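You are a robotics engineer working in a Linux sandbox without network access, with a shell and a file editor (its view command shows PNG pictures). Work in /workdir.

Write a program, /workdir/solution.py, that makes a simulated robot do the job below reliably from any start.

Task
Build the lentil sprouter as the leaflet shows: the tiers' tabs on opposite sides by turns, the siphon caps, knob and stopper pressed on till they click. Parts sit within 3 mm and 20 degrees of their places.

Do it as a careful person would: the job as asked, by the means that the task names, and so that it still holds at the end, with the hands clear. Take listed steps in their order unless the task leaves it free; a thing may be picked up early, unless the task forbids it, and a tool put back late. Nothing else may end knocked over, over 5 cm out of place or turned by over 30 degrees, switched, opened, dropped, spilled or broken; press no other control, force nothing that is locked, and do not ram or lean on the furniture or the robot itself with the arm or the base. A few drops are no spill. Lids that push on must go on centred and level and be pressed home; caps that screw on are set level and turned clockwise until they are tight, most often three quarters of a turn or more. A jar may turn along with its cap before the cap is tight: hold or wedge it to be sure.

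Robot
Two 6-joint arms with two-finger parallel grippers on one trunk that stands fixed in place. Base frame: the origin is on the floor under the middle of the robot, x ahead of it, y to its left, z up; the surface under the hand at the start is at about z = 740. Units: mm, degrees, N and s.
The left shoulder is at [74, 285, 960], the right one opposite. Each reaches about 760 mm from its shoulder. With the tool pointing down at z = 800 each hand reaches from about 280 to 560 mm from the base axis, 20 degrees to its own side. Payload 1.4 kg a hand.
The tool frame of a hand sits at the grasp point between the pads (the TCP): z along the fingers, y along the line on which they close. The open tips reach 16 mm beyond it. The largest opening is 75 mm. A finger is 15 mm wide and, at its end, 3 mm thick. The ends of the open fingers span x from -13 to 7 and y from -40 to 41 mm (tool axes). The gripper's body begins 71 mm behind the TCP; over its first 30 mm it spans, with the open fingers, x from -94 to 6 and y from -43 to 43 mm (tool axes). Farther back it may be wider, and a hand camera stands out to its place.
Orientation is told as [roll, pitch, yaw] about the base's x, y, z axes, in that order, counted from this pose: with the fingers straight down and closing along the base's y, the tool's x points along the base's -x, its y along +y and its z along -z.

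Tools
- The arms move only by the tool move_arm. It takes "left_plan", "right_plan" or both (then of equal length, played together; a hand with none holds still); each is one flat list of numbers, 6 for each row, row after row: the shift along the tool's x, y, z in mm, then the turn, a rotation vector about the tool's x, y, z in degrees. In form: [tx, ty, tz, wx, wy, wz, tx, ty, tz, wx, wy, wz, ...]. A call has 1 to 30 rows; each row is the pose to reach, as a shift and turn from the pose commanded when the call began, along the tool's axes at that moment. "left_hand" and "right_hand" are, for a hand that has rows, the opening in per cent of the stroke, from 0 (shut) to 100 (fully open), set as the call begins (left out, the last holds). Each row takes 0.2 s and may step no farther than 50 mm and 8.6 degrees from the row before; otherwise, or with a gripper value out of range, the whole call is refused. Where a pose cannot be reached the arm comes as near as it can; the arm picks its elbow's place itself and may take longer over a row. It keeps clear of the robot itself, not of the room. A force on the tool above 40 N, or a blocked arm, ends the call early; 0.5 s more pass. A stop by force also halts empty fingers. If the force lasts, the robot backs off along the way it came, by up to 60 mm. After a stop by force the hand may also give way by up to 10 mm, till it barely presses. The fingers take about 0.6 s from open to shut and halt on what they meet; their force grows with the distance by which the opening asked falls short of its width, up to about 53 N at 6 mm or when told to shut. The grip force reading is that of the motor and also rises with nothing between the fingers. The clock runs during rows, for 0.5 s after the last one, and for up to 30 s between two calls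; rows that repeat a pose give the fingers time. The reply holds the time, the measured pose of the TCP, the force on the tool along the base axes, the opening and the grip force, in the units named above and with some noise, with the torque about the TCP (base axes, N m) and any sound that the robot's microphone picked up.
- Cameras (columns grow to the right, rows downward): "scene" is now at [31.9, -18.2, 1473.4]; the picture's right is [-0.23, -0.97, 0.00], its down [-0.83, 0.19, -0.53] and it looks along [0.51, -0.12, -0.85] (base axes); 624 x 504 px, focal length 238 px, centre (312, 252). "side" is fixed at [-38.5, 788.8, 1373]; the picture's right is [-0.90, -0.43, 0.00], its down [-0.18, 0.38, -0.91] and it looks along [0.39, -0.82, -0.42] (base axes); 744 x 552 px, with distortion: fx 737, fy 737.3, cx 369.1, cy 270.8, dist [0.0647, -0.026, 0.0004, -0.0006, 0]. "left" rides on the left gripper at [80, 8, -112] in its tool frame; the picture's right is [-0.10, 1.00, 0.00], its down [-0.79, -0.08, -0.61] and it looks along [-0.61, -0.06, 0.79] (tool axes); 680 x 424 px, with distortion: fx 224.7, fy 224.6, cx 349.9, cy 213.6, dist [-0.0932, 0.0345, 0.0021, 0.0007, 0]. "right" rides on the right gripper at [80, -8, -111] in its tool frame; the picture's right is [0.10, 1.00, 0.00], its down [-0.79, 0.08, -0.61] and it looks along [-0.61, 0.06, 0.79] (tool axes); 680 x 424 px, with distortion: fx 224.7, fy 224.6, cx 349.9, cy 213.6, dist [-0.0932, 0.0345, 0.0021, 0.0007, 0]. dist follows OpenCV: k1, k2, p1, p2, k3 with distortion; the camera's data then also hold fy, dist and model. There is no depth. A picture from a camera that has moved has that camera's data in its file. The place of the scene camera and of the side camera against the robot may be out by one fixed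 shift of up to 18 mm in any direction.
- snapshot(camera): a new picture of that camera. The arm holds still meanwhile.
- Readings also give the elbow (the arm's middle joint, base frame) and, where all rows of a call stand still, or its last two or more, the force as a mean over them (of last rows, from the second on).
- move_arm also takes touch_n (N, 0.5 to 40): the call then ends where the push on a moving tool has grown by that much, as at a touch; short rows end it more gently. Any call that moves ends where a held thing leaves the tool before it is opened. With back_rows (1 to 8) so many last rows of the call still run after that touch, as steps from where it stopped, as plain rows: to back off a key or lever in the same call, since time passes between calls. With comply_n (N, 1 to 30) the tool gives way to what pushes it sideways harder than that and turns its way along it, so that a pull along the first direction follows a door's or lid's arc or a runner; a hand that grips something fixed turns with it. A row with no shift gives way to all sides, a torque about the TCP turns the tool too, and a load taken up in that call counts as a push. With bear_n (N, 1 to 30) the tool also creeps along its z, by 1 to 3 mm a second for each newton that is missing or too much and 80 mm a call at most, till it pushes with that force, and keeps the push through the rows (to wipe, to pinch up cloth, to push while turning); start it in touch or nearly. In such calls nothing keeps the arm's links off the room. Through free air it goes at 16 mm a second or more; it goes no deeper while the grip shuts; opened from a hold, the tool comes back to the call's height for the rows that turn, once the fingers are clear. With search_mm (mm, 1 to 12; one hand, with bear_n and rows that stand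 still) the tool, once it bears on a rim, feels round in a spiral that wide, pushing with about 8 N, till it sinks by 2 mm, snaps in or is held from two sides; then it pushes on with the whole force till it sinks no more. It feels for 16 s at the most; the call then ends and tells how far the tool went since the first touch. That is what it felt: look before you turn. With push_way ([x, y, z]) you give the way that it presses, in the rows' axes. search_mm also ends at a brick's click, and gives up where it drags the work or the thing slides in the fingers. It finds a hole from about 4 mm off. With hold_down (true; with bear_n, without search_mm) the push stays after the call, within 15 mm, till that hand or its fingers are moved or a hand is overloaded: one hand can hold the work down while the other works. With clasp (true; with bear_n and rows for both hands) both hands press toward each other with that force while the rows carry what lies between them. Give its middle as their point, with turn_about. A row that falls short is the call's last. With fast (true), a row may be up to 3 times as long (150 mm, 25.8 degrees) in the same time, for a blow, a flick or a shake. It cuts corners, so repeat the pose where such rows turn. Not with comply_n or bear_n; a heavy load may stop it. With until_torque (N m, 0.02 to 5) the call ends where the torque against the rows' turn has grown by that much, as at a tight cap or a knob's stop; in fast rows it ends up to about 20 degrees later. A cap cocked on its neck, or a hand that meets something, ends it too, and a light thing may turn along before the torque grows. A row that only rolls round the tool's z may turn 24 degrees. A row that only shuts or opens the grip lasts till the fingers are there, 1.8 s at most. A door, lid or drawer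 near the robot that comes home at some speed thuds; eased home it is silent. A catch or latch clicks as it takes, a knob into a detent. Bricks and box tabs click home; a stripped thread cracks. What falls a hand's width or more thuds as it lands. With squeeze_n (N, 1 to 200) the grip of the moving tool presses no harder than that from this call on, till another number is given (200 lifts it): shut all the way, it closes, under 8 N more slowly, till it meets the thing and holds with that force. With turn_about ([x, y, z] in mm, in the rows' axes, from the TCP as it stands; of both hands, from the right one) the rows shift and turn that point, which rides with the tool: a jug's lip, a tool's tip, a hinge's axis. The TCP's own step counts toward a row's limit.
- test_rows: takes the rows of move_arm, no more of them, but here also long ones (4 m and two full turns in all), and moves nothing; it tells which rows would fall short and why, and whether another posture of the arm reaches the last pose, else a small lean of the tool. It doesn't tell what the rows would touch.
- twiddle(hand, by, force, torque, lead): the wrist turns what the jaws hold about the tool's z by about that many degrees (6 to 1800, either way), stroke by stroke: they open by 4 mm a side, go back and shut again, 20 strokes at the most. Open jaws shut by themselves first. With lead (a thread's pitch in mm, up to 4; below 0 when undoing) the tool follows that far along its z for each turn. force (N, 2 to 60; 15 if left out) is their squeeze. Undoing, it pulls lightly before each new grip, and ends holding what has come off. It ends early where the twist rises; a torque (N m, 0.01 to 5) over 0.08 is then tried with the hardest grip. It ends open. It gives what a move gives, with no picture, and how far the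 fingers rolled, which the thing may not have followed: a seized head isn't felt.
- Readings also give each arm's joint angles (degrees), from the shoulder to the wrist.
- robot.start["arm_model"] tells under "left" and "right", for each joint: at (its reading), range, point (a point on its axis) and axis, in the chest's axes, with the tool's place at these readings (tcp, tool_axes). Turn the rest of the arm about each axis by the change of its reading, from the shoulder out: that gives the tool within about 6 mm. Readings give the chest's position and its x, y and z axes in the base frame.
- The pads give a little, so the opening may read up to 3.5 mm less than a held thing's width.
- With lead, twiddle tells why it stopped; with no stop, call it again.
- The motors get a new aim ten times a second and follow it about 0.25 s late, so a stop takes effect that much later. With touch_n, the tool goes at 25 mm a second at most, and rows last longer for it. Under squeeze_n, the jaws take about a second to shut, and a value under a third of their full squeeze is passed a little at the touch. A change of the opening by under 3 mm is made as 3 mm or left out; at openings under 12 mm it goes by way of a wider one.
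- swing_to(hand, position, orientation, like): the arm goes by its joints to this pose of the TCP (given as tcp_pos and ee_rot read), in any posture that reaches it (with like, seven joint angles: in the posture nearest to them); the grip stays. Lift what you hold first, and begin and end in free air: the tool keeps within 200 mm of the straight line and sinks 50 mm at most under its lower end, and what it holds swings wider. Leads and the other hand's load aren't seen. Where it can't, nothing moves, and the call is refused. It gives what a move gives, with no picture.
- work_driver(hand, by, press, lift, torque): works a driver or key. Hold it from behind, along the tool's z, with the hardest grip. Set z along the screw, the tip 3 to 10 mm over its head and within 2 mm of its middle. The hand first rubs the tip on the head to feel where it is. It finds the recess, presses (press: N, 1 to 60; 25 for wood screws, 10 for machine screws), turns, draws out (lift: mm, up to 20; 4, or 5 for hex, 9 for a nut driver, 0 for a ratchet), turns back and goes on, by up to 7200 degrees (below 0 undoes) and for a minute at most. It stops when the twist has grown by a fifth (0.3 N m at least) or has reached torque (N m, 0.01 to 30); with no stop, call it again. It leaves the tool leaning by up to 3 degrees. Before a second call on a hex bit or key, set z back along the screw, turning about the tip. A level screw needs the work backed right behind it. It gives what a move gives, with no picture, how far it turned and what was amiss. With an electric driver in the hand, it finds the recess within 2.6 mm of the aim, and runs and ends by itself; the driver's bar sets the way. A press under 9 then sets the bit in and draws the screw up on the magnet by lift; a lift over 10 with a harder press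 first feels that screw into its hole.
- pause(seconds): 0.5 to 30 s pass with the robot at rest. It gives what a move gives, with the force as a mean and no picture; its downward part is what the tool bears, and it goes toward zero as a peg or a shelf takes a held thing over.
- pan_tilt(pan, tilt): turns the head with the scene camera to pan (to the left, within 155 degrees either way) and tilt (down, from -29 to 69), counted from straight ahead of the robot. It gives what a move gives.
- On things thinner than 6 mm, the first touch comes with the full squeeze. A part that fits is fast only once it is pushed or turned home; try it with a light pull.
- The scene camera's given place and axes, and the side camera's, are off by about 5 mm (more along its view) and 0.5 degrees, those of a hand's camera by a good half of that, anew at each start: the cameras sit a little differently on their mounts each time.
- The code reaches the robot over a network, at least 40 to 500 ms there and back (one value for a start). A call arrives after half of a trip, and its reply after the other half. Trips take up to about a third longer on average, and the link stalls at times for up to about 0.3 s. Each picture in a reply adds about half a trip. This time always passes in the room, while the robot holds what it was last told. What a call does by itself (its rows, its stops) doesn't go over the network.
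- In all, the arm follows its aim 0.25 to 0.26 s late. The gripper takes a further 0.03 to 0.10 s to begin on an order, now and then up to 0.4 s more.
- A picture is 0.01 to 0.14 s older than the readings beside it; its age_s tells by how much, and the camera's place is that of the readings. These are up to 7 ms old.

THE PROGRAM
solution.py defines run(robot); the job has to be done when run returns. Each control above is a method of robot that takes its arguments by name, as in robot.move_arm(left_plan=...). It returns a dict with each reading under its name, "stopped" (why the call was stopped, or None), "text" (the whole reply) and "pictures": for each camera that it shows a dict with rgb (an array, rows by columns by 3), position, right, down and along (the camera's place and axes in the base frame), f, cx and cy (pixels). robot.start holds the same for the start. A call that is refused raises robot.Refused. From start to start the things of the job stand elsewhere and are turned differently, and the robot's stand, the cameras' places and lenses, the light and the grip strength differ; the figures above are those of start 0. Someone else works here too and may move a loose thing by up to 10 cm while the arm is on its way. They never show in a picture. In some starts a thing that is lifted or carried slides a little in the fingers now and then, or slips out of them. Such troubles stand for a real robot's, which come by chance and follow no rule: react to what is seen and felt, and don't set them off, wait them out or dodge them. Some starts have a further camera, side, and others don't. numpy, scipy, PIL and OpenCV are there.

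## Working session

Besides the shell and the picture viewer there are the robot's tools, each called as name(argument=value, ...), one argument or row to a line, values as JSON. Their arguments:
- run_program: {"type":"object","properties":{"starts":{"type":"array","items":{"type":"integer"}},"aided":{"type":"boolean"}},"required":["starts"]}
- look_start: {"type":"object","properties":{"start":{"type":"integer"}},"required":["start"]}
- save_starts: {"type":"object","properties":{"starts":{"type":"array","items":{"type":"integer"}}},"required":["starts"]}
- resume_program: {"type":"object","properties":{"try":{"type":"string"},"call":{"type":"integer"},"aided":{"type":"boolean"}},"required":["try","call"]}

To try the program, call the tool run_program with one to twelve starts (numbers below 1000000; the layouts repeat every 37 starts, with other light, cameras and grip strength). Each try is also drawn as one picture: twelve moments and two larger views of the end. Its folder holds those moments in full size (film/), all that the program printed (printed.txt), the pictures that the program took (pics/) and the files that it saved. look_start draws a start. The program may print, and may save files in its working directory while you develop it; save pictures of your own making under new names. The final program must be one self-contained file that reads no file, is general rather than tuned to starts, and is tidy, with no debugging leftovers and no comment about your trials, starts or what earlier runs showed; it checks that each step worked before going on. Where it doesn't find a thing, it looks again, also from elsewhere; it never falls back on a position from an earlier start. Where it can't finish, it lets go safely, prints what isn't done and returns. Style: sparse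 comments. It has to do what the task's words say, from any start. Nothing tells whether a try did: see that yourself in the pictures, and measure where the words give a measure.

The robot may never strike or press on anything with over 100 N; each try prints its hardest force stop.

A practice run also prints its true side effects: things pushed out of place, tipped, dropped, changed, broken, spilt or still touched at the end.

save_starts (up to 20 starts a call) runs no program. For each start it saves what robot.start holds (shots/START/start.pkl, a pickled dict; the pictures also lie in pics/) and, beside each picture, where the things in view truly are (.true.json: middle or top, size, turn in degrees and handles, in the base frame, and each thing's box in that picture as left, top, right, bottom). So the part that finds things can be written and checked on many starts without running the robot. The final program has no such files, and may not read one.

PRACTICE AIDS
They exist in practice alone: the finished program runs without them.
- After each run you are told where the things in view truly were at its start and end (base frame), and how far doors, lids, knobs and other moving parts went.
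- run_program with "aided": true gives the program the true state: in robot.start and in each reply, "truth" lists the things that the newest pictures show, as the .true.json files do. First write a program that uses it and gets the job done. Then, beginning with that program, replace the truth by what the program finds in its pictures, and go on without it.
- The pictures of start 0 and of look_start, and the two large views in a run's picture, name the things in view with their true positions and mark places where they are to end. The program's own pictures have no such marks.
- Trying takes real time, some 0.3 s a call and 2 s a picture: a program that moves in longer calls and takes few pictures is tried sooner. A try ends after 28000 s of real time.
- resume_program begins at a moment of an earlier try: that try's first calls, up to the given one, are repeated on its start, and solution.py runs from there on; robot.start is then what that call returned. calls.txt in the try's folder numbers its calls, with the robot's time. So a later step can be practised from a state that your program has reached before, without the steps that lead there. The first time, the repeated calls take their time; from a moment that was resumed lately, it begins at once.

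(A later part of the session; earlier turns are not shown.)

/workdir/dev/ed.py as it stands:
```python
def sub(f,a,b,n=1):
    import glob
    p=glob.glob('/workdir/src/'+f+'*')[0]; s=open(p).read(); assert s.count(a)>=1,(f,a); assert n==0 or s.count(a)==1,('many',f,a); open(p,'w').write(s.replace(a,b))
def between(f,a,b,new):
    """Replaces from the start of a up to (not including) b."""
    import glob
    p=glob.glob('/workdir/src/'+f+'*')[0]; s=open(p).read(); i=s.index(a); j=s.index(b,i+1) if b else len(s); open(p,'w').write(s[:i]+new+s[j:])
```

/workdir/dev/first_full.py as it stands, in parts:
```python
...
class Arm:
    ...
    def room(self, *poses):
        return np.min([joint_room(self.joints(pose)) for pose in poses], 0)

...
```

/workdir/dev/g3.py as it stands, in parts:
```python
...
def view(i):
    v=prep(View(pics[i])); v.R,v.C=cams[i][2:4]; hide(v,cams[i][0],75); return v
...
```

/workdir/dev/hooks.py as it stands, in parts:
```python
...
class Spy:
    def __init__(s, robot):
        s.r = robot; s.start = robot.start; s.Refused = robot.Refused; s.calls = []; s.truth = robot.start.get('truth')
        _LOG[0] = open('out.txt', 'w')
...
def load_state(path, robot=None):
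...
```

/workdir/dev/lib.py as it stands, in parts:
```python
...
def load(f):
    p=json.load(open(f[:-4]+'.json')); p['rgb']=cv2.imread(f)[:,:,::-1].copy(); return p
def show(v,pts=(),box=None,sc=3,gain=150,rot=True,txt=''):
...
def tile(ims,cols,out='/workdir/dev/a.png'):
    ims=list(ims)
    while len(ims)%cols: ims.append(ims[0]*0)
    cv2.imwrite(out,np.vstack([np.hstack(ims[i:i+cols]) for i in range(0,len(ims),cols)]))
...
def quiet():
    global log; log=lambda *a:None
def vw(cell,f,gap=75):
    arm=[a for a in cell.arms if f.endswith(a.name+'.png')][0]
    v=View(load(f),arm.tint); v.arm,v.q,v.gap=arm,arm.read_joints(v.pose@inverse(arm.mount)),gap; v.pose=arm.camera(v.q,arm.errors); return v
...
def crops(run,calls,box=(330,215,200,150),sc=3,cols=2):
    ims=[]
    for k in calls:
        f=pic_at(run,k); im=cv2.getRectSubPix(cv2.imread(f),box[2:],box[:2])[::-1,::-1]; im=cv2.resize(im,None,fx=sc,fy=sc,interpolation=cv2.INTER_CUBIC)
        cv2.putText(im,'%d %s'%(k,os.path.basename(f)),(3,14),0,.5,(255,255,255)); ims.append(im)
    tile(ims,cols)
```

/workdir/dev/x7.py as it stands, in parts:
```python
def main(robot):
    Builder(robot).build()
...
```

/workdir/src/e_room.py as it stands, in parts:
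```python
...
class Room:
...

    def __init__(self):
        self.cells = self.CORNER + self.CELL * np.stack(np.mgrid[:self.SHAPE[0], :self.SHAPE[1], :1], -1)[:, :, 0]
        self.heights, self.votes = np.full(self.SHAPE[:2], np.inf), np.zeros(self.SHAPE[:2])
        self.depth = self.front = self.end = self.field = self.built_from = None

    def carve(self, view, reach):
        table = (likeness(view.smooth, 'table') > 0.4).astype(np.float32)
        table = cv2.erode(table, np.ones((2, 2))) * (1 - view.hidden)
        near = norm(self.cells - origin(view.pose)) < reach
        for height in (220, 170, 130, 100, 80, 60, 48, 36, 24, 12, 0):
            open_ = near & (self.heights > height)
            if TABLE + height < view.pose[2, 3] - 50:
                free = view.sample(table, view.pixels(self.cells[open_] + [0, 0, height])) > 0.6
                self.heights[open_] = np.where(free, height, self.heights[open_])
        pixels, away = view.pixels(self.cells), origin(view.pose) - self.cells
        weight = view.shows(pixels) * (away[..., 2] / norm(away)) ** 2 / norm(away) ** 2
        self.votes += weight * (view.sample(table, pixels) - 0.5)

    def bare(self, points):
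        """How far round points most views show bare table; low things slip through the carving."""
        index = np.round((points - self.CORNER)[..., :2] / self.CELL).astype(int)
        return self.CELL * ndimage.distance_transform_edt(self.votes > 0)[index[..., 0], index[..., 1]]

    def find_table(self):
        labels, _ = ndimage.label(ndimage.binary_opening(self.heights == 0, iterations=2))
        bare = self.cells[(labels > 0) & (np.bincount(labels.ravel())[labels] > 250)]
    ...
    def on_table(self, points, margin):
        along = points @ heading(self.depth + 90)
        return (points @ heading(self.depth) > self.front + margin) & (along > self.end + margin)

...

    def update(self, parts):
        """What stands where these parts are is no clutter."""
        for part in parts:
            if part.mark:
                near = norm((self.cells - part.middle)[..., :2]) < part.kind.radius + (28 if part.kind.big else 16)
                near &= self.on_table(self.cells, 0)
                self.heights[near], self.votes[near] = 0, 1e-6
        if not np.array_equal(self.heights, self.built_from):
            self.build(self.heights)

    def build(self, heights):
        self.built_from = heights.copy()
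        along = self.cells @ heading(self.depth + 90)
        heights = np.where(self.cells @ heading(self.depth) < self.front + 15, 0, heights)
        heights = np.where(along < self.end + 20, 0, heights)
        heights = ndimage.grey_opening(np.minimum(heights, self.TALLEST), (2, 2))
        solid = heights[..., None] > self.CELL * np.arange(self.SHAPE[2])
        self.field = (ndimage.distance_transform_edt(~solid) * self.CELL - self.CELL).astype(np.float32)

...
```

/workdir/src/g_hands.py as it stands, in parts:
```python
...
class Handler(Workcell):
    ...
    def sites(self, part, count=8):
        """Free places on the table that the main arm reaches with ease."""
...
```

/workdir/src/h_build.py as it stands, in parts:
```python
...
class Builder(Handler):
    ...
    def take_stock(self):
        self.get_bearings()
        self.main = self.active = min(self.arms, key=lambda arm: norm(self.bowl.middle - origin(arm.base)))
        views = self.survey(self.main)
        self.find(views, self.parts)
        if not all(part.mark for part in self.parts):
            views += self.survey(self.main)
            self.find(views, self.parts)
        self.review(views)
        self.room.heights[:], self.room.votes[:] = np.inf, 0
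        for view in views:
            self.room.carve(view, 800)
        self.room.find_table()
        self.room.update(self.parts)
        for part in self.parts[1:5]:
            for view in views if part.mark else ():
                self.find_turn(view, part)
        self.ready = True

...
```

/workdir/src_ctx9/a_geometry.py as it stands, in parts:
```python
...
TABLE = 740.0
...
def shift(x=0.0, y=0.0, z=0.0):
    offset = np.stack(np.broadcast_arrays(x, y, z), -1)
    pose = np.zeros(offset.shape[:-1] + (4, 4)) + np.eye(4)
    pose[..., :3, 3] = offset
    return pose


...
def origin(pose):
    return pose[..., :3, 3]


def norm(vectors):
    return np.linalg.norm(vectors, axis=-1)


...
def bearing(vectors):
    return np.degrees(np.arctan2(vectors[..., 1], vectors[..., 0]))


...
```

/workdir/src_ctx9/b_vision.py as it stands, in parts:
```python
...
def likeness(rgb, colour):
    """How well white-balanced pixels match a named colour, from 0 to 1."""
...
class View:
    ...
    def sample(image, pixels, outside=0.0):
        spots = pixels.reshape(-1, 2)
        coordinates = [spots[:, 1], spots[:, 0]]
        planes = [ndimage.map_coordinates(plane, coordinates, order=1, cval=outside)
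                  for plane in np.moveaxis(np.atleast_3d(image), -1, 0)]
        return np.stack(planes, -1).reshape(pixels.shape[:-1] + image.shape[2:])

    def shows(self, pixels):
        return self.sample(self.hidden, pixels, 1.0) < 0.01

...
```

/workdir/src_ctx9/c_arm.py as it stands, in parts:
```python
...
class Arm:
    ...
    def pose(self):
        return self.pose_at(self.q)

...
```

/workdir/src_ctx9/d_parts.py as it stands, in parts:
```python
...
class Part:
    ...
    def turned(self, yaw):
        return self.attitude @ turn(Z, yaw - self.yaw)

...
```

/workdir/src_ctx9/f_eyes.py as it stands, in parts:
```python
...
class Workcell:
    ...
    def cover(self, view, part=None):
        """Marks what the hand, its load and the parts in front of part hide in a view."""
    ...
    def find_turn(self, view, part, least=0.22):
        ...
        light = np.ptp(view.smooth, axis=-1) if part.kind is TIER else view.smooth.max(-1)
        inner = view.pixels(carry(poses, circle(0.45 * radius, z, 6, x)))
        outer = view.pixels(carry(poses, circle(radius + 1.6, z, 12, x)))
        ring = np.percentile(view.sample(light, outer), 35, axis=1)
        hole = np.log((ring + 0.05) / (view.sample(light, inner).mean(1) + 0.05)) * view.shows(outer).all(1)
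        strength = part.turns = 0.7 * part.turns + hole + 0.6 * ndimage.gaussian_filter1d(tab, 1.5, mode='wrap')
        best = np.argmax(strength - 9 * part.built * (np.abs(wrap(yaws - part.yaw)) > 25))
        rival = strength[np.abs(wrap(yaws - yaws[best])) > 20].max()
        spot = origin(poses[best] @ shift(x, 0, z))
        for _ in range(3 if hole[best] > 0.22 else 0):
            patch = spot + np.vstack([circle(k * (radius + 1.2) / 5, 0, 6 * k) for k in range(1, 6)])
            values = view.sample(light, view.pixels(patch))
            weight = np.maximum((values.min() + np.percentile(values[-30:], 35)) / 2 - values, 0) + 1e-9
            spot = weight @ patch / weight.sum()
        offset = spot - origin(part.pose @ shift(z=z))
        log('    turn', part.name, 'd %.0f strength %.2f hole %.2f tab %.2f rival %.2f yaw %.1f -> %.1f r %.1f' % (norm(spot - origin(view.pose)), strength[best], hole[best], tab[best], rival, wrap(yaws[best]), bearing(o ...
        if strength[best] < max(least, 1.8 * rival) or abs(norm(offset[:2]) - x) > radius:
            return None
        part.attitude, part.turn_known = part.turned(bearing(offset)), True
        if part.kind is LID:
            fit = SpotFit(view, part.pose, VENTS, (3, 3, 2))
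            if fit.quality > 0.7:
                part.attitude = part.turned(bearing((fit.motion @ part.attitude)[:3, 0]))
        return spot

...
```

View /workdir/runs/045_start99/pics/000_side.png

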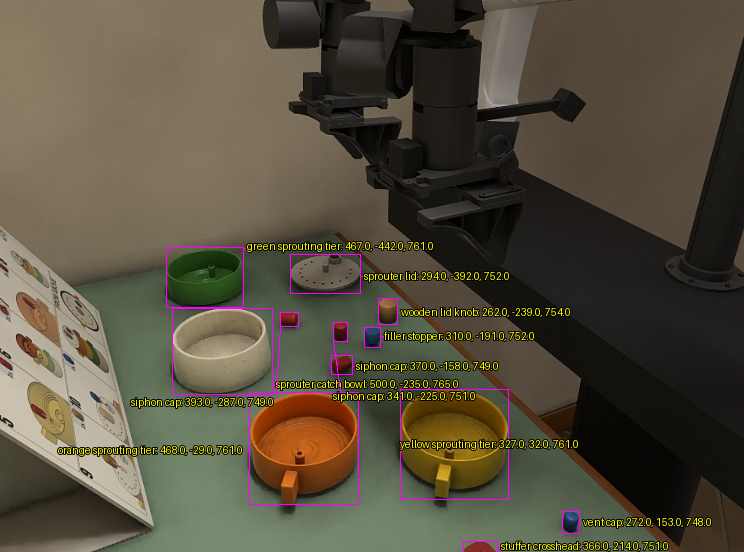

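View /workdir/runs/045_start99/pics/000_right.png

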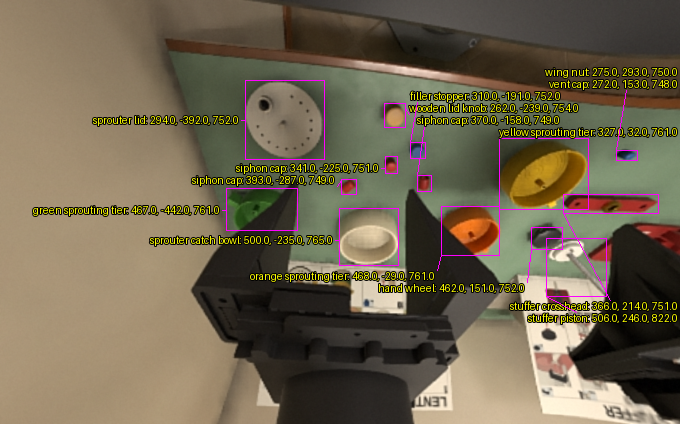

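```bash
cd /workdir/dev; cat > e2.py <<'E'
from ed import *
between('e_','    def __init__(self):','    def bare(self',"""    def __init__(self):
        self.cells = self.CORNER + self.CELL * np.stack(np.mgrid[:self.SHAPE[0], :self.SHAPE[1], :1], -1)[:, :, 0]
        self.depth = self.front = self.end = self.field = self.built_from = None
        self.forget()

    def forget(self):
        # Spires are heights carved with a margin, which spares thin rods.
        self.heights, self.spires = np.full((2, *self.SHAPE[:2]), np.inf)
        self.votes = np.zeros(self.SHAPE[:2])

    def carve(self, view, reach):
        table = (likeness(view.smooth, 'table') > 0.4).astype(np.float32)
        table = cv2.erode(table, np.ones((2, 2))) * (1 - view.hidden)
        inland = cv2.distanceTransform(table.astype(np.uint8), cv2.DIST_L2, 3) / view.focal[0]
        away = origin(view.pose) - self.cells
        for height in (220, 170, 130, 100, 80, 60, 48, 36, 24, 12, 0):
            if TABLE + height < view.pose[2, 3] - 50:
                pixels, near = view.pixels(self.cells + [0, 0, height]), norm(away) < reach
                free, wide = view.sample(table, pixels) > 0.6, view.sample(inland, pixels) * norm(away) > 8
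                self.heights[near & free & (self.heights > height)] = height
                self.spires[near & wide & (self.spires > height)] = height
        pixels = view.pixels(self.cells)
        self.votes += view.shows(pixels) * (view.sample(table, pixels) - 0.5) * (away[..., 2] / norm(away) ** 2) ** 2

""")
between('e_','    def update(self, parts):','    def build(self',"""    def update(self, parts):
        \"\"\"What stands where these parts are is no clutter.\"\"\"
        for part in parts:
            if part.mark:
                away = norm((self.cells - part.middle)[..., :2]) - part.kind.radius
                near = (away < (28 if part.kind.big else 16)) & self.on_table(self.cells, 0)
                self.heights[near], self.votes[near] = 0, 1e-6
                self.spires[away < 90 * part.kind.big] = 0
        heights = np.where(self.heights < 24, self.heights, np.maximum(self.heights, self.spires))
        if not np.array_equal(heights, self.built_from):
            self.build(heights)

""")
sub('h_',"        self.room.heights[:], self.room.votes[:] = np.inf, 0\n","        self.room.forget()\n")
E
python e2.py; cat hooks.py; cat x7.py; cat mk.py
cat > t1.py <<'E'
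exec(open('/workdir/dev/lib.py').read())
quiet()
ims=[]
import time
for r in sys.argv[1:]:
    d=glob.glob('/workdir/runs/%s'%r)[0]
    f=glob.glob(d+'/state*done1.pkl')[0]
    c=load_state(f)
    fs=[g for g in sorted(glob.glob(d+'/pics/*_%s.png'%c.main.name))[1:7]]
    R=c.room; R.forget(); t=time.time()
    for g in fs:
        v=vw(c,g); c.cover(v); R.carve(v,800)
    R.update(c.parts); print(time.time()-t)
    h=np.minimum((R.field<=-R.CELL+1e-3).sum(-1)*6,250)
    im=cv2.applyColorMap((h).astype('uint8'),cv2.COLORMAP_JET)
    for p,col in ((c.caps[0],(255,255,255)),):
        for s in c.sites(p):
            i=np.round((s[:2]-R.CORNER[:2])/6).astype(int); im[i[0],i[1]]=col
    ims.append(cv2.resize(im[30:140,45:245][::-1,::-1],None,fx=3,fy=3,interpolation=cv2.INTER_NEAREST))
tile(ims,2)
E
python t1.py 044_start100 043_start81 044_start94 044_start95 044_start99 043_start87
```

```text
# dev hooks
import pickle, sys, time, traceback
np.set_printoptions(precision=2, suppress=True, linewidth=220)
_LOG = [None]; _T = [0.0, 0]
def log(*a):
    print('%3d %6.1f' % (_T[1], _T[0]), *a, file=_LOG[0], flush=True)
class Spy:
    def __init__(s, robot):
        s.r = robot; s.start = robot.start; s.Refused = robot.Refused; s.calls = []; s.truth = robot.start.get('truth')
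        _LOG[0] = open('out.txt', 'w')
    def __getattr__(s, name):
        def call(**kw):
            r = getattr(s.r, name)(**kw); _T[1] += 1; _T[0] = r.get('time_s', _T[0])
            if r.get('truth') is not None: s.truth = r['truth']
            s.calls.append((name, kw, {k: (v if k != 'pictures' else {c: {a: b for a, b in p.items() if a != 'rgb'} for c, p in v.items()}) for k, v in r.items()}))
            return r
        return call
    def save(s):
        pickle.dump(({k: v for k, v in s.start.items() if k != 'pictures'}, s.calls), open('calls.pkl', 'wb'))
def save_state(cell, tag):
    robot = cell.robot; cell.robot = None; seen = [p.seen for p in cell.parts]; field = cell.room.field; cell.room.field = None
    for a in cell.arms: a.robot = None
    for p in cell.parts: p.seen = None
    class P(pickle.Pickler):
        def persistent_id(s, o): return o.__name__ if isinstance(o, type) and o.__name__ in globals() and globals()[o.__name__] is o and o.__module__ == Part.__module__ else next((k for k in ('BOWL','TIER','LID','CAP','KNOB','STOPPER') if globals()[k] is o), None)
    with open('state_%03d_%s.pkl' % (_T[1], tag), 'wb') as f: P(f).dump(cell)
    cell.robot = robot; cell.room.field = field
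    for a in cell.arms: a.robot = robot
    for p, s in zip(cell.parts, seen): p.seen = s
def load_state(path, robot=None):
    class U(pickle.Unpickler):
        def persistent_load(s, k): return globals()[k]
    cell = U(open(path, "rb")).load(); cell.robot = robot; cell.room.__dict__.setdefault("end", getattr(cell.room, "ends", [0])[0]); cell.room.build(cell.room.heights)
    for p in cell.parts: p.__dict__.setdefault("tumbled", False); p.__dict__.setdefault("turns", 0.0)
    cell.troubles = 0; cell.__dict__.setdefault("span", (70, 570)); cell.__dict__.setdefault("random", np.random.default_rng(0)); cell.__dict__.setdefault("ready", True)
    _T[1] = int(path.split('state_')[1][:3])
    for a in cell.arms:
        a.robot = robot; a.clicked = False
        if robot and a.name + '_tcp_pos' in robot.start: a.note(robot.start)
    return cell
def dev_run(robot, main):
    spy = Spy(robot); t = time.process_time()
    try: main(spy)
    except Exception: print(traceback.format_exc()[-900:]); log(traceback.format_exc())
    spy.save(); print('calls', _T[1], 'time', _T[0], 'cpu', round(time.process_time() - t))
def tr(cell, *names):
    for t in cell.robot.truth or []:
        if any(all(w in t['name'] for w in n.split()) for n in names) and not ('lid' in names and 'knob' in t['name'] and 'knob' not in names): log('TRUTH', t['name'], np.array(t['centre']) - ('tier' in t['name']) * 10 * heading(t['yaw']), 'yaw', t['yaw'], 'tilt', t['tilt'], t['foot_top_z'])
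def side(cell, *names):
    if cell.robot.truth is None: return
    cell.robot.snapshot(camera='side' if 'side' in cell.robot.start['pictures'] else 'scene'); tr(cell, *names)
def main(robot):
    Builder(robot).build()
def run(robot): dev_run(robot, main)
# mk.py main.py | final : builds ../solution.py
import glob,sys,re
src=''.join(open(f).read() for f in sorted(glob.glob('/workdir/src/[a-y]_*.py')))
if sys.argv[1]=='final':
    src=''.join(l for l in src.splitlines(True) if not l.rstrip().endswith('# dev'))+'\n\ndef run(robot):\n    Builder(robot).build()\n'
else:
    src+=open('/workdir/dev/hooks.py').read()+open(sys.argv[1]).read()
compile(src,'solution.py','exec')
open('/workdir/solution.py','w').write(src)
1.263193130493164
1.0876884460449219
1.2352561950683594
1.1336724758148193
1.2371673583984375Traceback (most recent call last):
  File "/workdir/dev/t1.py", line 6, in <module>
    d=glob.glob('/workdir/runs/%s'%r)[0]
      ~~~~~~~~~~~~~~~~~~~~~~~~~~~~~~~^^^
IndexError: list index out of range
```

View /workdir/dev/a.png

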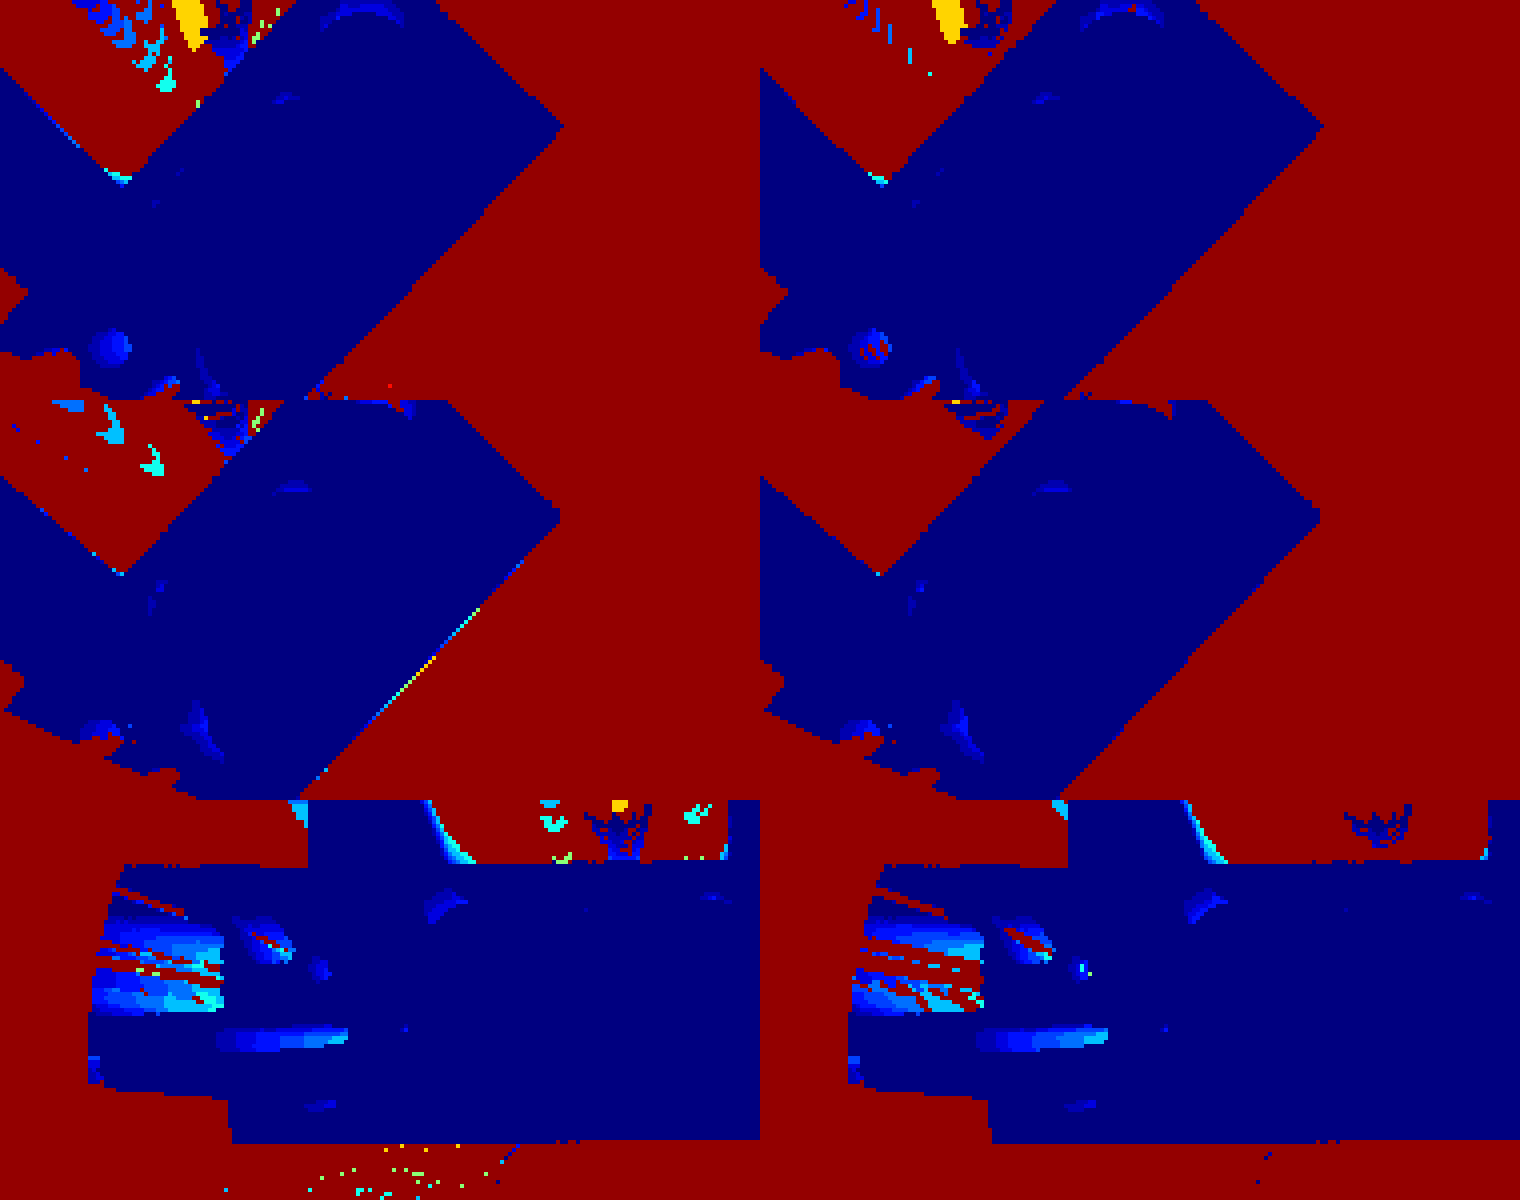

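```bash
cd /workdir/dev; python t1.py 044_start100 043_start81 044_start94 044_start95 044_start99 '04[23]_start87'; grep -h TRUTH /workdir/runs/03[0-7]*/out.txt | head -5
```

```text
1.141937494277954
1.113424301147461
1.1168606281280518
1.2391211986541748
1.2089693546295166
1.183532476425171
355  658.2 TRUTH siphon cap [ 570. -183.  841.] yaw 95.0 tilt 0 [830.0, 852.0]
355  658.2 TRUTH siphon cap [ 562. -203.  948.] yaw -11.0 tilt 6 [936.0, 960.0]
355  658.2 TRUTH siphon cap [ 570. -232.  805.] yaw 0.0 tilt 0 [794.0, 816.0]
362  668.1 TRUTH siphon cap [ 570. -183.  841.] yaw 95.0 tilt 0 [830.0, 852.0]
362  668.1 TRUTH siphon cap [335. -26. 751.] yaw -17.0 tilt 1 [740.0, 762.0]
```

View /workdir/dev/a.png

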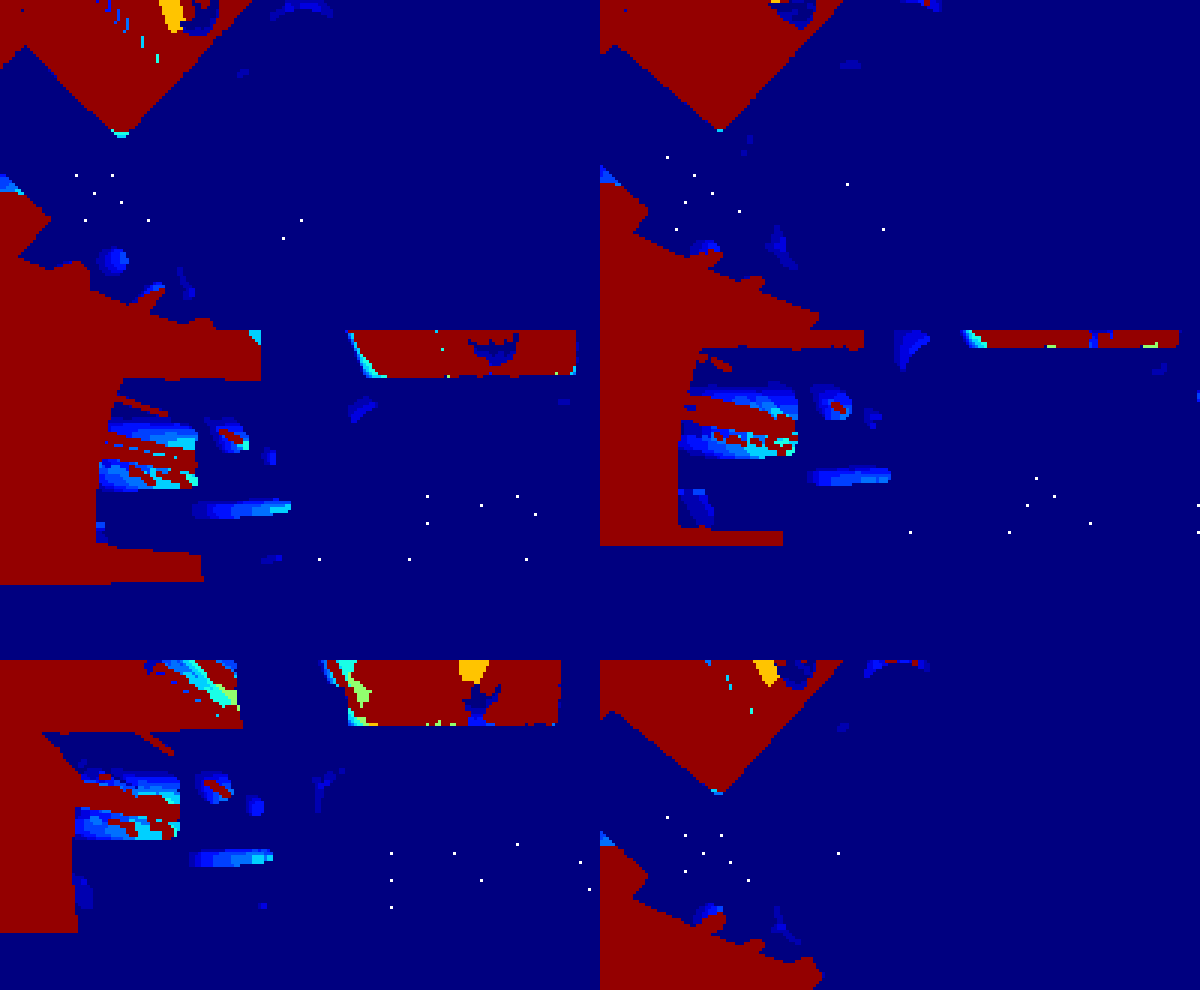

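```bash
cd /workdir/dev; cat > t5.py <<'E'
exec(open('/workdir/dev/lib.py').read())
quiet()
d='/workdir/runs/044_start100'
c=load_state(glob.glob(d+'/state*done1.pkl')[0]); R=c.room; R.forget()
c2=load_state(glob.glob(d+'/state*done4.pkl')[0])
fs=sorted(glob.glob(d+'/pics/*_left.png'))[1:]
i=np.round((np.array([234,532])-R.CORNER[:2])/6).astype(int); ims=[]
for g in fs:
    k=int(os.path.basename(g)[:3])
    if k>500: break
    v=vw(c2,g); c2.cover(v); b=R.spires[i[0]-2:i[0]+3,i[1]-2:i[1]+3].copy(); R.carve(v,800)
    a=R.spires[i[0]-2:i[0]+3,i[1]-2:i[1]+3]
    if (a>160).sum()!=(b>160).sum():
        print(k,(a>160).sum(),origin(v.pose)); rod=np.array([[234,532,z] for z in (740,800,850,904)],float)
        ims.append(show(v,[rod],box=(v.pixels(rod).mean(0),160,160),sc=2,txt=str(k)))
for m in (R.heights,R.spires): print(np.minimum(m[i[0]-5:i[0]+6,i[1]-5:i[1]+6],290).astype(int))
tile(ims[:8],4)
E
python t5.py
```

```text
106 19 [323.55 398.82 870.82]
117 17 [287.18 402.   890.12]
120 13 [352.25 365.64 891.18]
124 11 [370.86 476.55 930.13]
268 10 [ 333.68  122.48 1043.65]
445 8 [185.23 529.22 887.45]
465 1 [379.32 505.45 944.27]
[[ 0  0  0  0  0  0 24 24 24 24 24]
 [ 0  0  0  0  0 24 24 36 24 24 24]
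 [ 0  0  0 24 24 36 36 36 36 24 24]
 [ 0  0  0 24 36 36 36 48 36 36 24]
 [ 0  0 12 36 48 48 48 36 36 24 24]
 [ 0  0  0 36 48 48 36 36 36 24 24]
 [ 0  0  0  0 36 36 36 36 36 24 24]
 [ 0  0  0  0  0 36 36 36 24 24  0]
 [ 0  0  0  0  0  0 36 24 24  0  0]
 [ 0  0  0  0  0  0  0  0  0  0  0]
 [ 0  0  0  0  0  0  0  0  0  0  0]]
[[  0   0   0  12  24  24  24  36  36  24  24]
 [  0   0   0  24  24  36  36  36  36  36  24]
 [  0   0  24  36  36  36  36  36  36  36  36]
 [  0  12  36  36  48  48  48 290  48  36  36]
 [  0  12  36  48  48  60  60  48  36  36  24]
 [  0  12  36  48  60  60  60  48  36  36  36]
 [  0   0  36  36  60  48  48  36  36  36  24]
 [  0   0   0  36  48  48  48  36  36  36  24]
 [  0   0   0  36  48  48  48  36  36  24   0]
 [  0   0   0   0   0   0  36  24   0   0   0]
 [  0   0   0   0   0   0   0   0   0   0   0]]
```

View /workdir/dev/a.png

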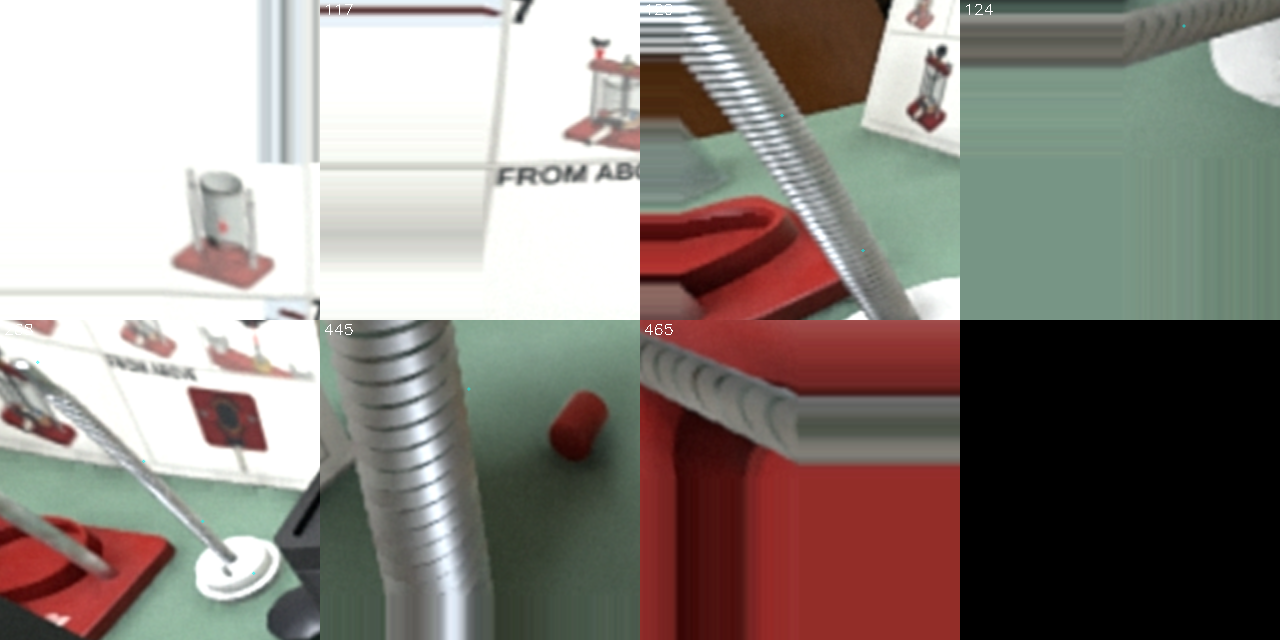

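```bash
cd /workdir/dev; python - <<'E'
from ed import *
sub('e_',"* norm(away) > 8","* norm(away) > 10")
E
cat > t6.py <<'E'
exec(open('/workdir/dev/lib.py').read())
quiet()
rows={}
for d in sorted(glob.glob('/workdir/runs/04[1-4]_*')):
    def st(t):
        f=glob.glob(d+'/state*_%s.pkl'%t)
        if not f: return None
        class U(pickle.Unpickler):
            def persistent_load(s,k): return globals()[k]
        return U(open(sorted(f)[-1],'rb')).load()
    for k,(n,done) in enumerate((('green',3),('yellow',5),('orange',7),('lid',9))):
        a,b,e=st('over_'+n),st('done%d'%done),st('done%d'%(done+1 if n!='lid' else 11))
        if not(a and b and e) or a.main.name!='right': continue
        arm=a.main; off=(b.parts[k+1].mark.point-b.bowl.mark.point)[:2]; off2=(e.parts[k+1].mark.point-e.bowl.mark.point)[:2]
        tool=arm.pose; out=origin(tool@arm.grip)-origin(tool); out=out[:2]/norm(out[:2]); fw=tool[:2,0]/norm(tool[:2,0])
        rows.setdefault(n,[]).append([*off,off@out,off@fw,*off2,*(off2-off)])
for n,r in rows.items(): r=np.array(r); print(n,len(r),'xy,out,toolx | after press xy | change\n',np.median(r,0),'\n',r.std(0))
E
python t6.py
```

```text
green 37 xy,out,toolx | after press xy | change
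 [ 0.62 -0.72  0.89 -0.71  0.76 -0.4   0.15  0.36] 
 [0.74 0.6  0.67 0.66 0.51 0.54 0.48 0.42]
yellow 37 xy,out,toolx | after press xy | change
 [ 1.28  0.39  0.77 -0.94  1.26  0.27  0.03 -0.16] 
 [0.66 0.73 0.77 0.53 0.59 0.7  0.29 0.32]
orange 37 xy,out,toolx | after press xy | change
 [ 0.79 -1.73  0.9  -1.57  0.83 -1.48 -0.02 -0.16] 
 [0.89 1.21 0.78 1.06 1.11 0.99 0.74 0.57]
lid 37 xy,out,toolx | after press xy | change
 [ 1.15 -0.97  1.11 -1.13  1.6  -0.69  0.69  0.14] 
 [0.69 1.31 0.83 0.9  0.81 1.2  0.83 1.28]
```

```bash
cd /workdir/dev; sed -e 's|out=origin(tool@arm.grip)-origin(tool);|out=origin(tool@arm.grip)-origin(tool@shift(z=-120));|' -e 's|fw=tool\[:2,0\]/norm(tool\[:2,0\])|fw=np.array([-out[1],out[0]])|' -e "s| or a.main.name!='right'||" t6.py > t7.py; python t7.py; grep -E "TROUBLE|turn  |tilt|sight orange|find orange|turn orange" /workdir/runs/044_start95/out.txt | awk '$1>330 && $1<480' | cut -c1-170 | head -50
```

```text
green 44 xy,out,toolx | after press xy | change
 [ 0.66 -0.68  0.79 -0.37  0.74 -0.33  0.08  0.31] 
 [0.69 0.64 0.74 0.61 0.48 0.55 0.46 0.4 ]
yellow 44 xy,out,toolx | after press xy | change
 [ 1.16  0.25  1.1  -0.23  1.14  0.05  0.03 -0.06] 
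 [0.8  0.82 0.67 0.68 0.76 0.69 0.28 0.38]
orange 44 xy,out,toolx | after press xy | change
 [ 0.71 -1.32  1.62  0.11  0.74 -1.34  0.03 -0.08] 
 [0.86 1.22 1.02 0.87 1.04 1.06 0.69 0.53]
lid 44 xy,out,toolx | after press xy | change
 [ 1.   -1.02  1.12 -0.71  1.7  -0.53  0.83  0.25] 
 [0.76 1.23 0.8  0.91 0.8  1.3  0.95 1.4 ]
348  567.9   find orange tier 0.65 0.23 [678.   0. 740.]
351  575.2     sight orange tier  d 236 shown 1.00 q 0.93 [-1.51  2.06  1.44]
351  575.2     turn orange tier d 209 strength 0.43 hole 0.37 tab 0.11 rival 0.02 yaw -135.0 -> -136.2 r 27.3
354  578.4     sight orange tier  d 263 shown 1.00 q 0.90 [-0.06 -0.48  1.06]
354  578.4     turn orange tier d 241 strength 0.97 hole 0.29 tab 0.67 rival 0.14 yaw -135.0 -> -142.9 r 27.2
357  583.0     sight orange tier  d 265 shown 1.00 q 0.94 [ 1.27 -2.7   2.34]
357  583.0     turn orange tier d 234 strength 0.96 hole 0.30 tab 0.00 rival 0.03 yaw -133.5 -> -130.5 r 30.4
360  586.8     sight orange tier  d 234 shown 1.00 q 0.91 [-0.49  0.68  0.82]
360  586.8     turn orange tier d 207 strength 1.13 hole 0.29 tab 0.33 rival 0.00 yaw -133.5 -> -144.4 r 29.5
394  631.2   find orange tier 0.75 0.16 [678.   0. 740.]
394  631.2 TROUBLE the orange tier is not to be found 
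397  636.6     sight orange tier  d 236 shown 1.00 q 0.93 [-1.13  3.01  0.91]
397  636.6     turn orange tier d 208 strength 0.40 hole 0.33 tab 0.11 rival 0.02 yaw -135.0 -> -139.1 r 29.4
400  639.8     sight orange tier  d 262 shown 1.00 q 0.91 [-0.38 -0.7   0.74]
400  639.8     turn orange tier d 240 strength 0.89 hole 0.28 tab 0.56 rival 0.15 yaw -135.0 -> -143.5 r 27.5
403  644.4     sight orange tier  d 265 shown 1.00 q 0.94 [ 1.47 -2.84  2.21]
403  644.4     turn orange tier d 235 strength 0.88 hole 0.29 tab 0.00 rival 0.04 yaw -133.5 -> -131.1 r 30.1
406  648.2     sight orange tier  d 233 shown 1.00 q 0.91 [-0.46  0.71  2.25]
406  648.2     turn orange tier d 206 strength 1.07 hole 0.37 tab 0.11 rival 0.02 yaw -135.0 -> -141.0 r 30.3
443  697.9   find orange tier 0.76 0.13 [678.   0. 740.]
446  705.2     sight orange tier  d 236 shown 1.00 q 0.93 [ 0.54 -0.38  0.53]
446  705.2     turn orange tier d 207 strength 0.37 hole 0.30 tab 0.11 rival 0.03 yaw -135.0 -> -137.7 r 31.7
449  708.5     sight orange tier  d 264 shown 1.00 q 0.91 [-1.82  2.38  0.37]
449  708.5     turn orange tier d 239 strength 0.90 hole 0.30 tab 0.56 rival 0.15 yaw -135.0 -> -147.2 r 29.6
452  713.1     sight orange tier  d 263 shown 1.00 q 0.94 [ 0.47 -1.24  1.68]
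452  713.1     turn orange tier d 234 strength 0.93 hole 0.30 tab 0.00 rival 0.08 yaw -135.0 -> -132.2 r 28.8
455  716.9     sight orange tier  d 235 shown 1.00 q 0.90 [-0.76  1.59  1.66]
455  716.9     turn orange tier d 206 strength 1.02 hole 0.25 tab 0.22 rival 0.05 yaw -135.0 -> -144.2 r 31.2
```

```bash
cd /workdir/dev; cat > t8.py <<'E'
exec(open('/workdir/dev/lib.py').read())
crops('044_start95',[351,354,357,360],box=(350,165,130,100),sc=4)
E
python t8.py;  grep -hE " turn " /workdir/runs/04[1-4]*/out.txt | awk '{for(i=1;i<=NF;i++){if($i=="strength")s=$(i+1); if($i=="r")r=$(i+1); if($i=="rival")v=$(i+1)}; if($4!="lid" && s>0.22 && s>1.8*v){n++; if(r>26.8||r<21.2)b++}} END{print n,b}'
```

```text
713 23
```

View /workdir/dev/a.png

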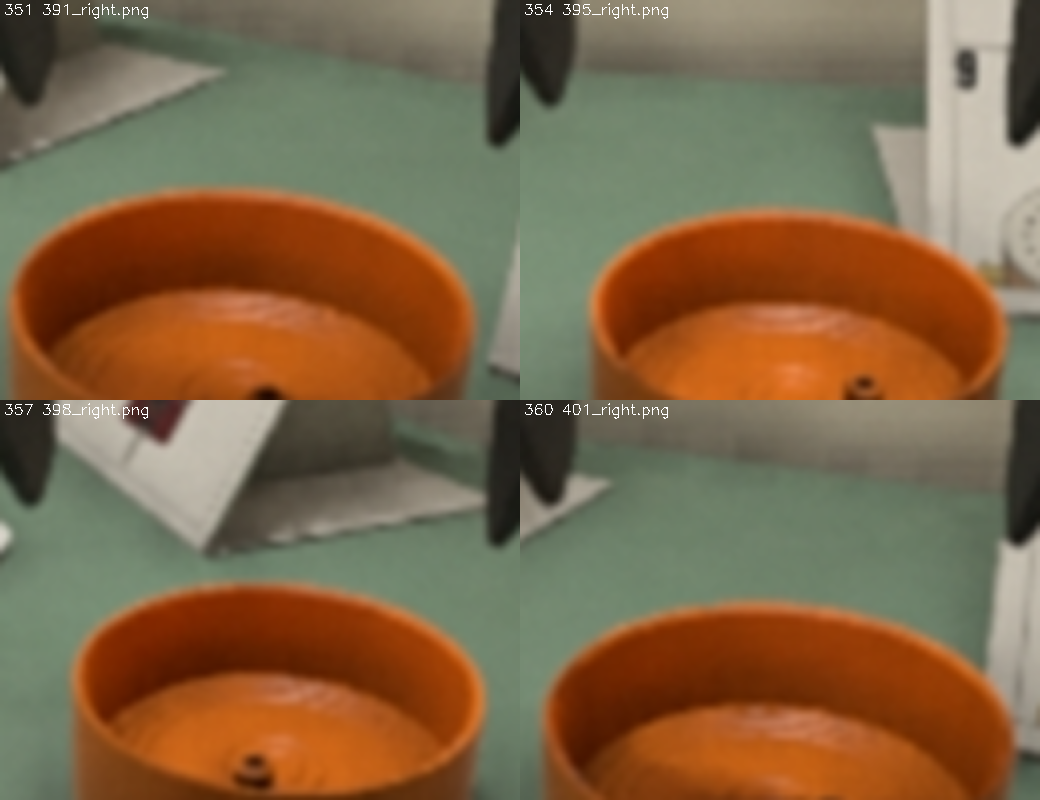

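```bash
cd /workdir/dev; cat > e3.py <<'E'
from ed import *
sub('f_',"        spot = origin(poses[best] @ shift(x, 0, z))\n","        spot = rough = origin(poses[best] @ shift(x, 0, z))\n")
sub('f_',"""        offset = spot - origin(part.pose @ shift(z=z))
""","""        centre = origin(part.pose @ shift(z=z))
        offset = spot - centre  # dev
""")
sub('f_',"""        if strength[best] < max(least, 1.8 * rival) or abs(norm(offset[:2]) - x) > radius:
            return None
        part.attitude, part.turn_known = part.turned(bearing(offset)), True
""","""        # Seen from the side, the pipe's flank is as dark as its hole.
        if abs(norm((spot - centre)[:2]) - x) > radius:
            spot, least = rough, 0.7
        if strength[best] < max(least, 1.8 * rival):
            return None
        part.attitude, part.turn_known = part.turned(bearing(spot - centre)), True
""")
E
python e3.py; awk '$1>=26 && $1<=43' /workdir/runs/044_start120/out.txt | grep -vE "sight (siphon|knob|stopper|yellow|orange|bowl|lid)" | cut -c1-210
```

```text
 26   60.6     sight green tier   d 267 shown 0.68 q 0.90 [ 0.52 -2.8   0.16]
 26   60.6   look right 3 wobble [ 1.17 -0.28  0.13  0.07  0.14 -0.08] miss [-0.07 -0.09 -0.05 -0.6  -0.38  0.48 -0.29  0.33 -0.31]
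 26   60.6 DONE placing the bowl
 26   60.6 travel right [ 595.32 -428.47  845.76] [-13.47  61.82  41.13  55.3   89.78  -3.13] cost 190 lack 0 of 27
 28   66.1   play right 9 {} -> [ 594.6  -427.39  846.41] err [ 0.69  0.95 -0.98  0.14 -0.06  0.19] F [-1.2  0.3 -0.2] gap 75.0 None None []
 29   66.1     sight green tier   d 206 shown 0.95 q 0.95 [ 0.62 -2.18 -0.23]
 29   66.1   look right 2 wobble [ 0.78 -0.19 -0.36  0.04  0.11 -0.  ] miss [-0.21  0.14 -0.28 -0.09 -0.23  0.43]
 29   66.1     turn green tier d 216 strength 0.47 hole 0.37 tab 0.00 rival 0.05 yaw -9.0 -> -9.5 r 24.4
 29   66.1 choose right green tier 253 merit 252 of 467, cost 0 lean 20 [-14.17  57.85  63.01  51.82  70.56 -76.7 ] [10.73 59.24 51.04 50.55 99.43 25.78]
 29   66.1 travel right [ 550.42 -407.49  819.38] [-14.17  55.08  58.98  58.71  70.58 -76.79] cost 131 lack 0 of 27
 31   73.0   play right 20 {'right_hand': 32.0} -> [ 551.26 -408.17  817.76] err [ 0.83 -1.06  1.53 -0.29 -0.01  0.27] F [ 2.7 -0.8  0.2] gap 24.2 None None []
 32   73.0     sight green tier   d 188 shown 0.88
 32   73.0   look right 4 wobble [0.7  0.21 0.57 0.03 0.07 0.02] miss [-0.32 -0.03 -0.2   7.88  1.51 13.88  0.94 -0.35  1.23 -1.37 -0.08 -1.77]
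 33   75.2   play right 3 {'touch_n': 5.0} -> [ 550.9 -408.1  807.2] err [-0.72 -0.78 -2.68  0.04  0.07 -0.27] F [ 0.1 -0.5 -0.3] gap 24.2 None None []
 34   76.3   play right 1 {'touch_n': 5.0} -> [ 550.81 -406.9   804.07] err [-0.56  0.09  0.53  0.11 -0.12 -0.07] F [ 1.3 -0.4  0.1] gap 24.2 None None []
 35   76.3     sight green tier   d 178 shown 0.85 q 0.76 [-46.78  -0.03  -0.9 ]
 35   76.3     MOVED [('green tier', array([-46.78,  -0.03,  -0.9 ]))] GONE [] of 6
 37   78.6     sight green tier   d 178 shown 0.85
 37   78.6   look right 5 wobble [ 0.49  0.35  0.02 -0.01  0.03 -0.01] miss [-0.14 -0.18 -0.46  4.95  1.32  8.53  0.94 -0.21  1.3   0.19 -0.01  0.2  -8.33 -1.67 -9.39]
 38   81.1   play right 5 {'touch_n': 5.0} -> [ 550.45 -407.81  779.24] err [ 0.34  0.08  0.    0.16 -0.25 -0.08] F [-0.4  0.7  0.7] gap 24.2 None None []
 39   81.1     sight green tier   d 163 shown 0.82 q 0.88 [-47.44  -0.38  -0.97]
 39   81.1     MOVED [('green tier', array([-47.44,  -0.38,  -0.97]))] GONE [] of 4
 41   83.3     sight green tier   d 163 shown 0.82 q 0.92 [-47.4   -0.34  -0.92]
 41   83.3     MOVED [('green tier', array([-47.4 ,  -0.34,  -0.92]))] GONE [] of 4
 41   83.3   look right 4 wobble [ 0.27  0.61 -0.12 -0.02  0.03 -0.02] miss [-0.   -0.06  0.08  5.98  2.31 10.39  0.47 -0.12  0.55 -0.89 -0.16 -1.11]
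 42   85.9   play right 4 {'right_hand': 0.0} -> [ 550.41 -407.68  779.46] err [ 0.01  0.2   0.41 -0.   -0.    0.  ] F [ 0.5 -0.8  0.7] gap 0.0 None None []
 42   85.9 TROUBLE the fingers missed the green tier 
 43   87.6   play right 3 {'right_hand': 40.0} -> [ 550.32 -407.29  779.16] err [-0.19  0.28  0.38 -0.    0.   -0.  ] F [1.1 0.7 1. ] gap 30.0 None None []
```

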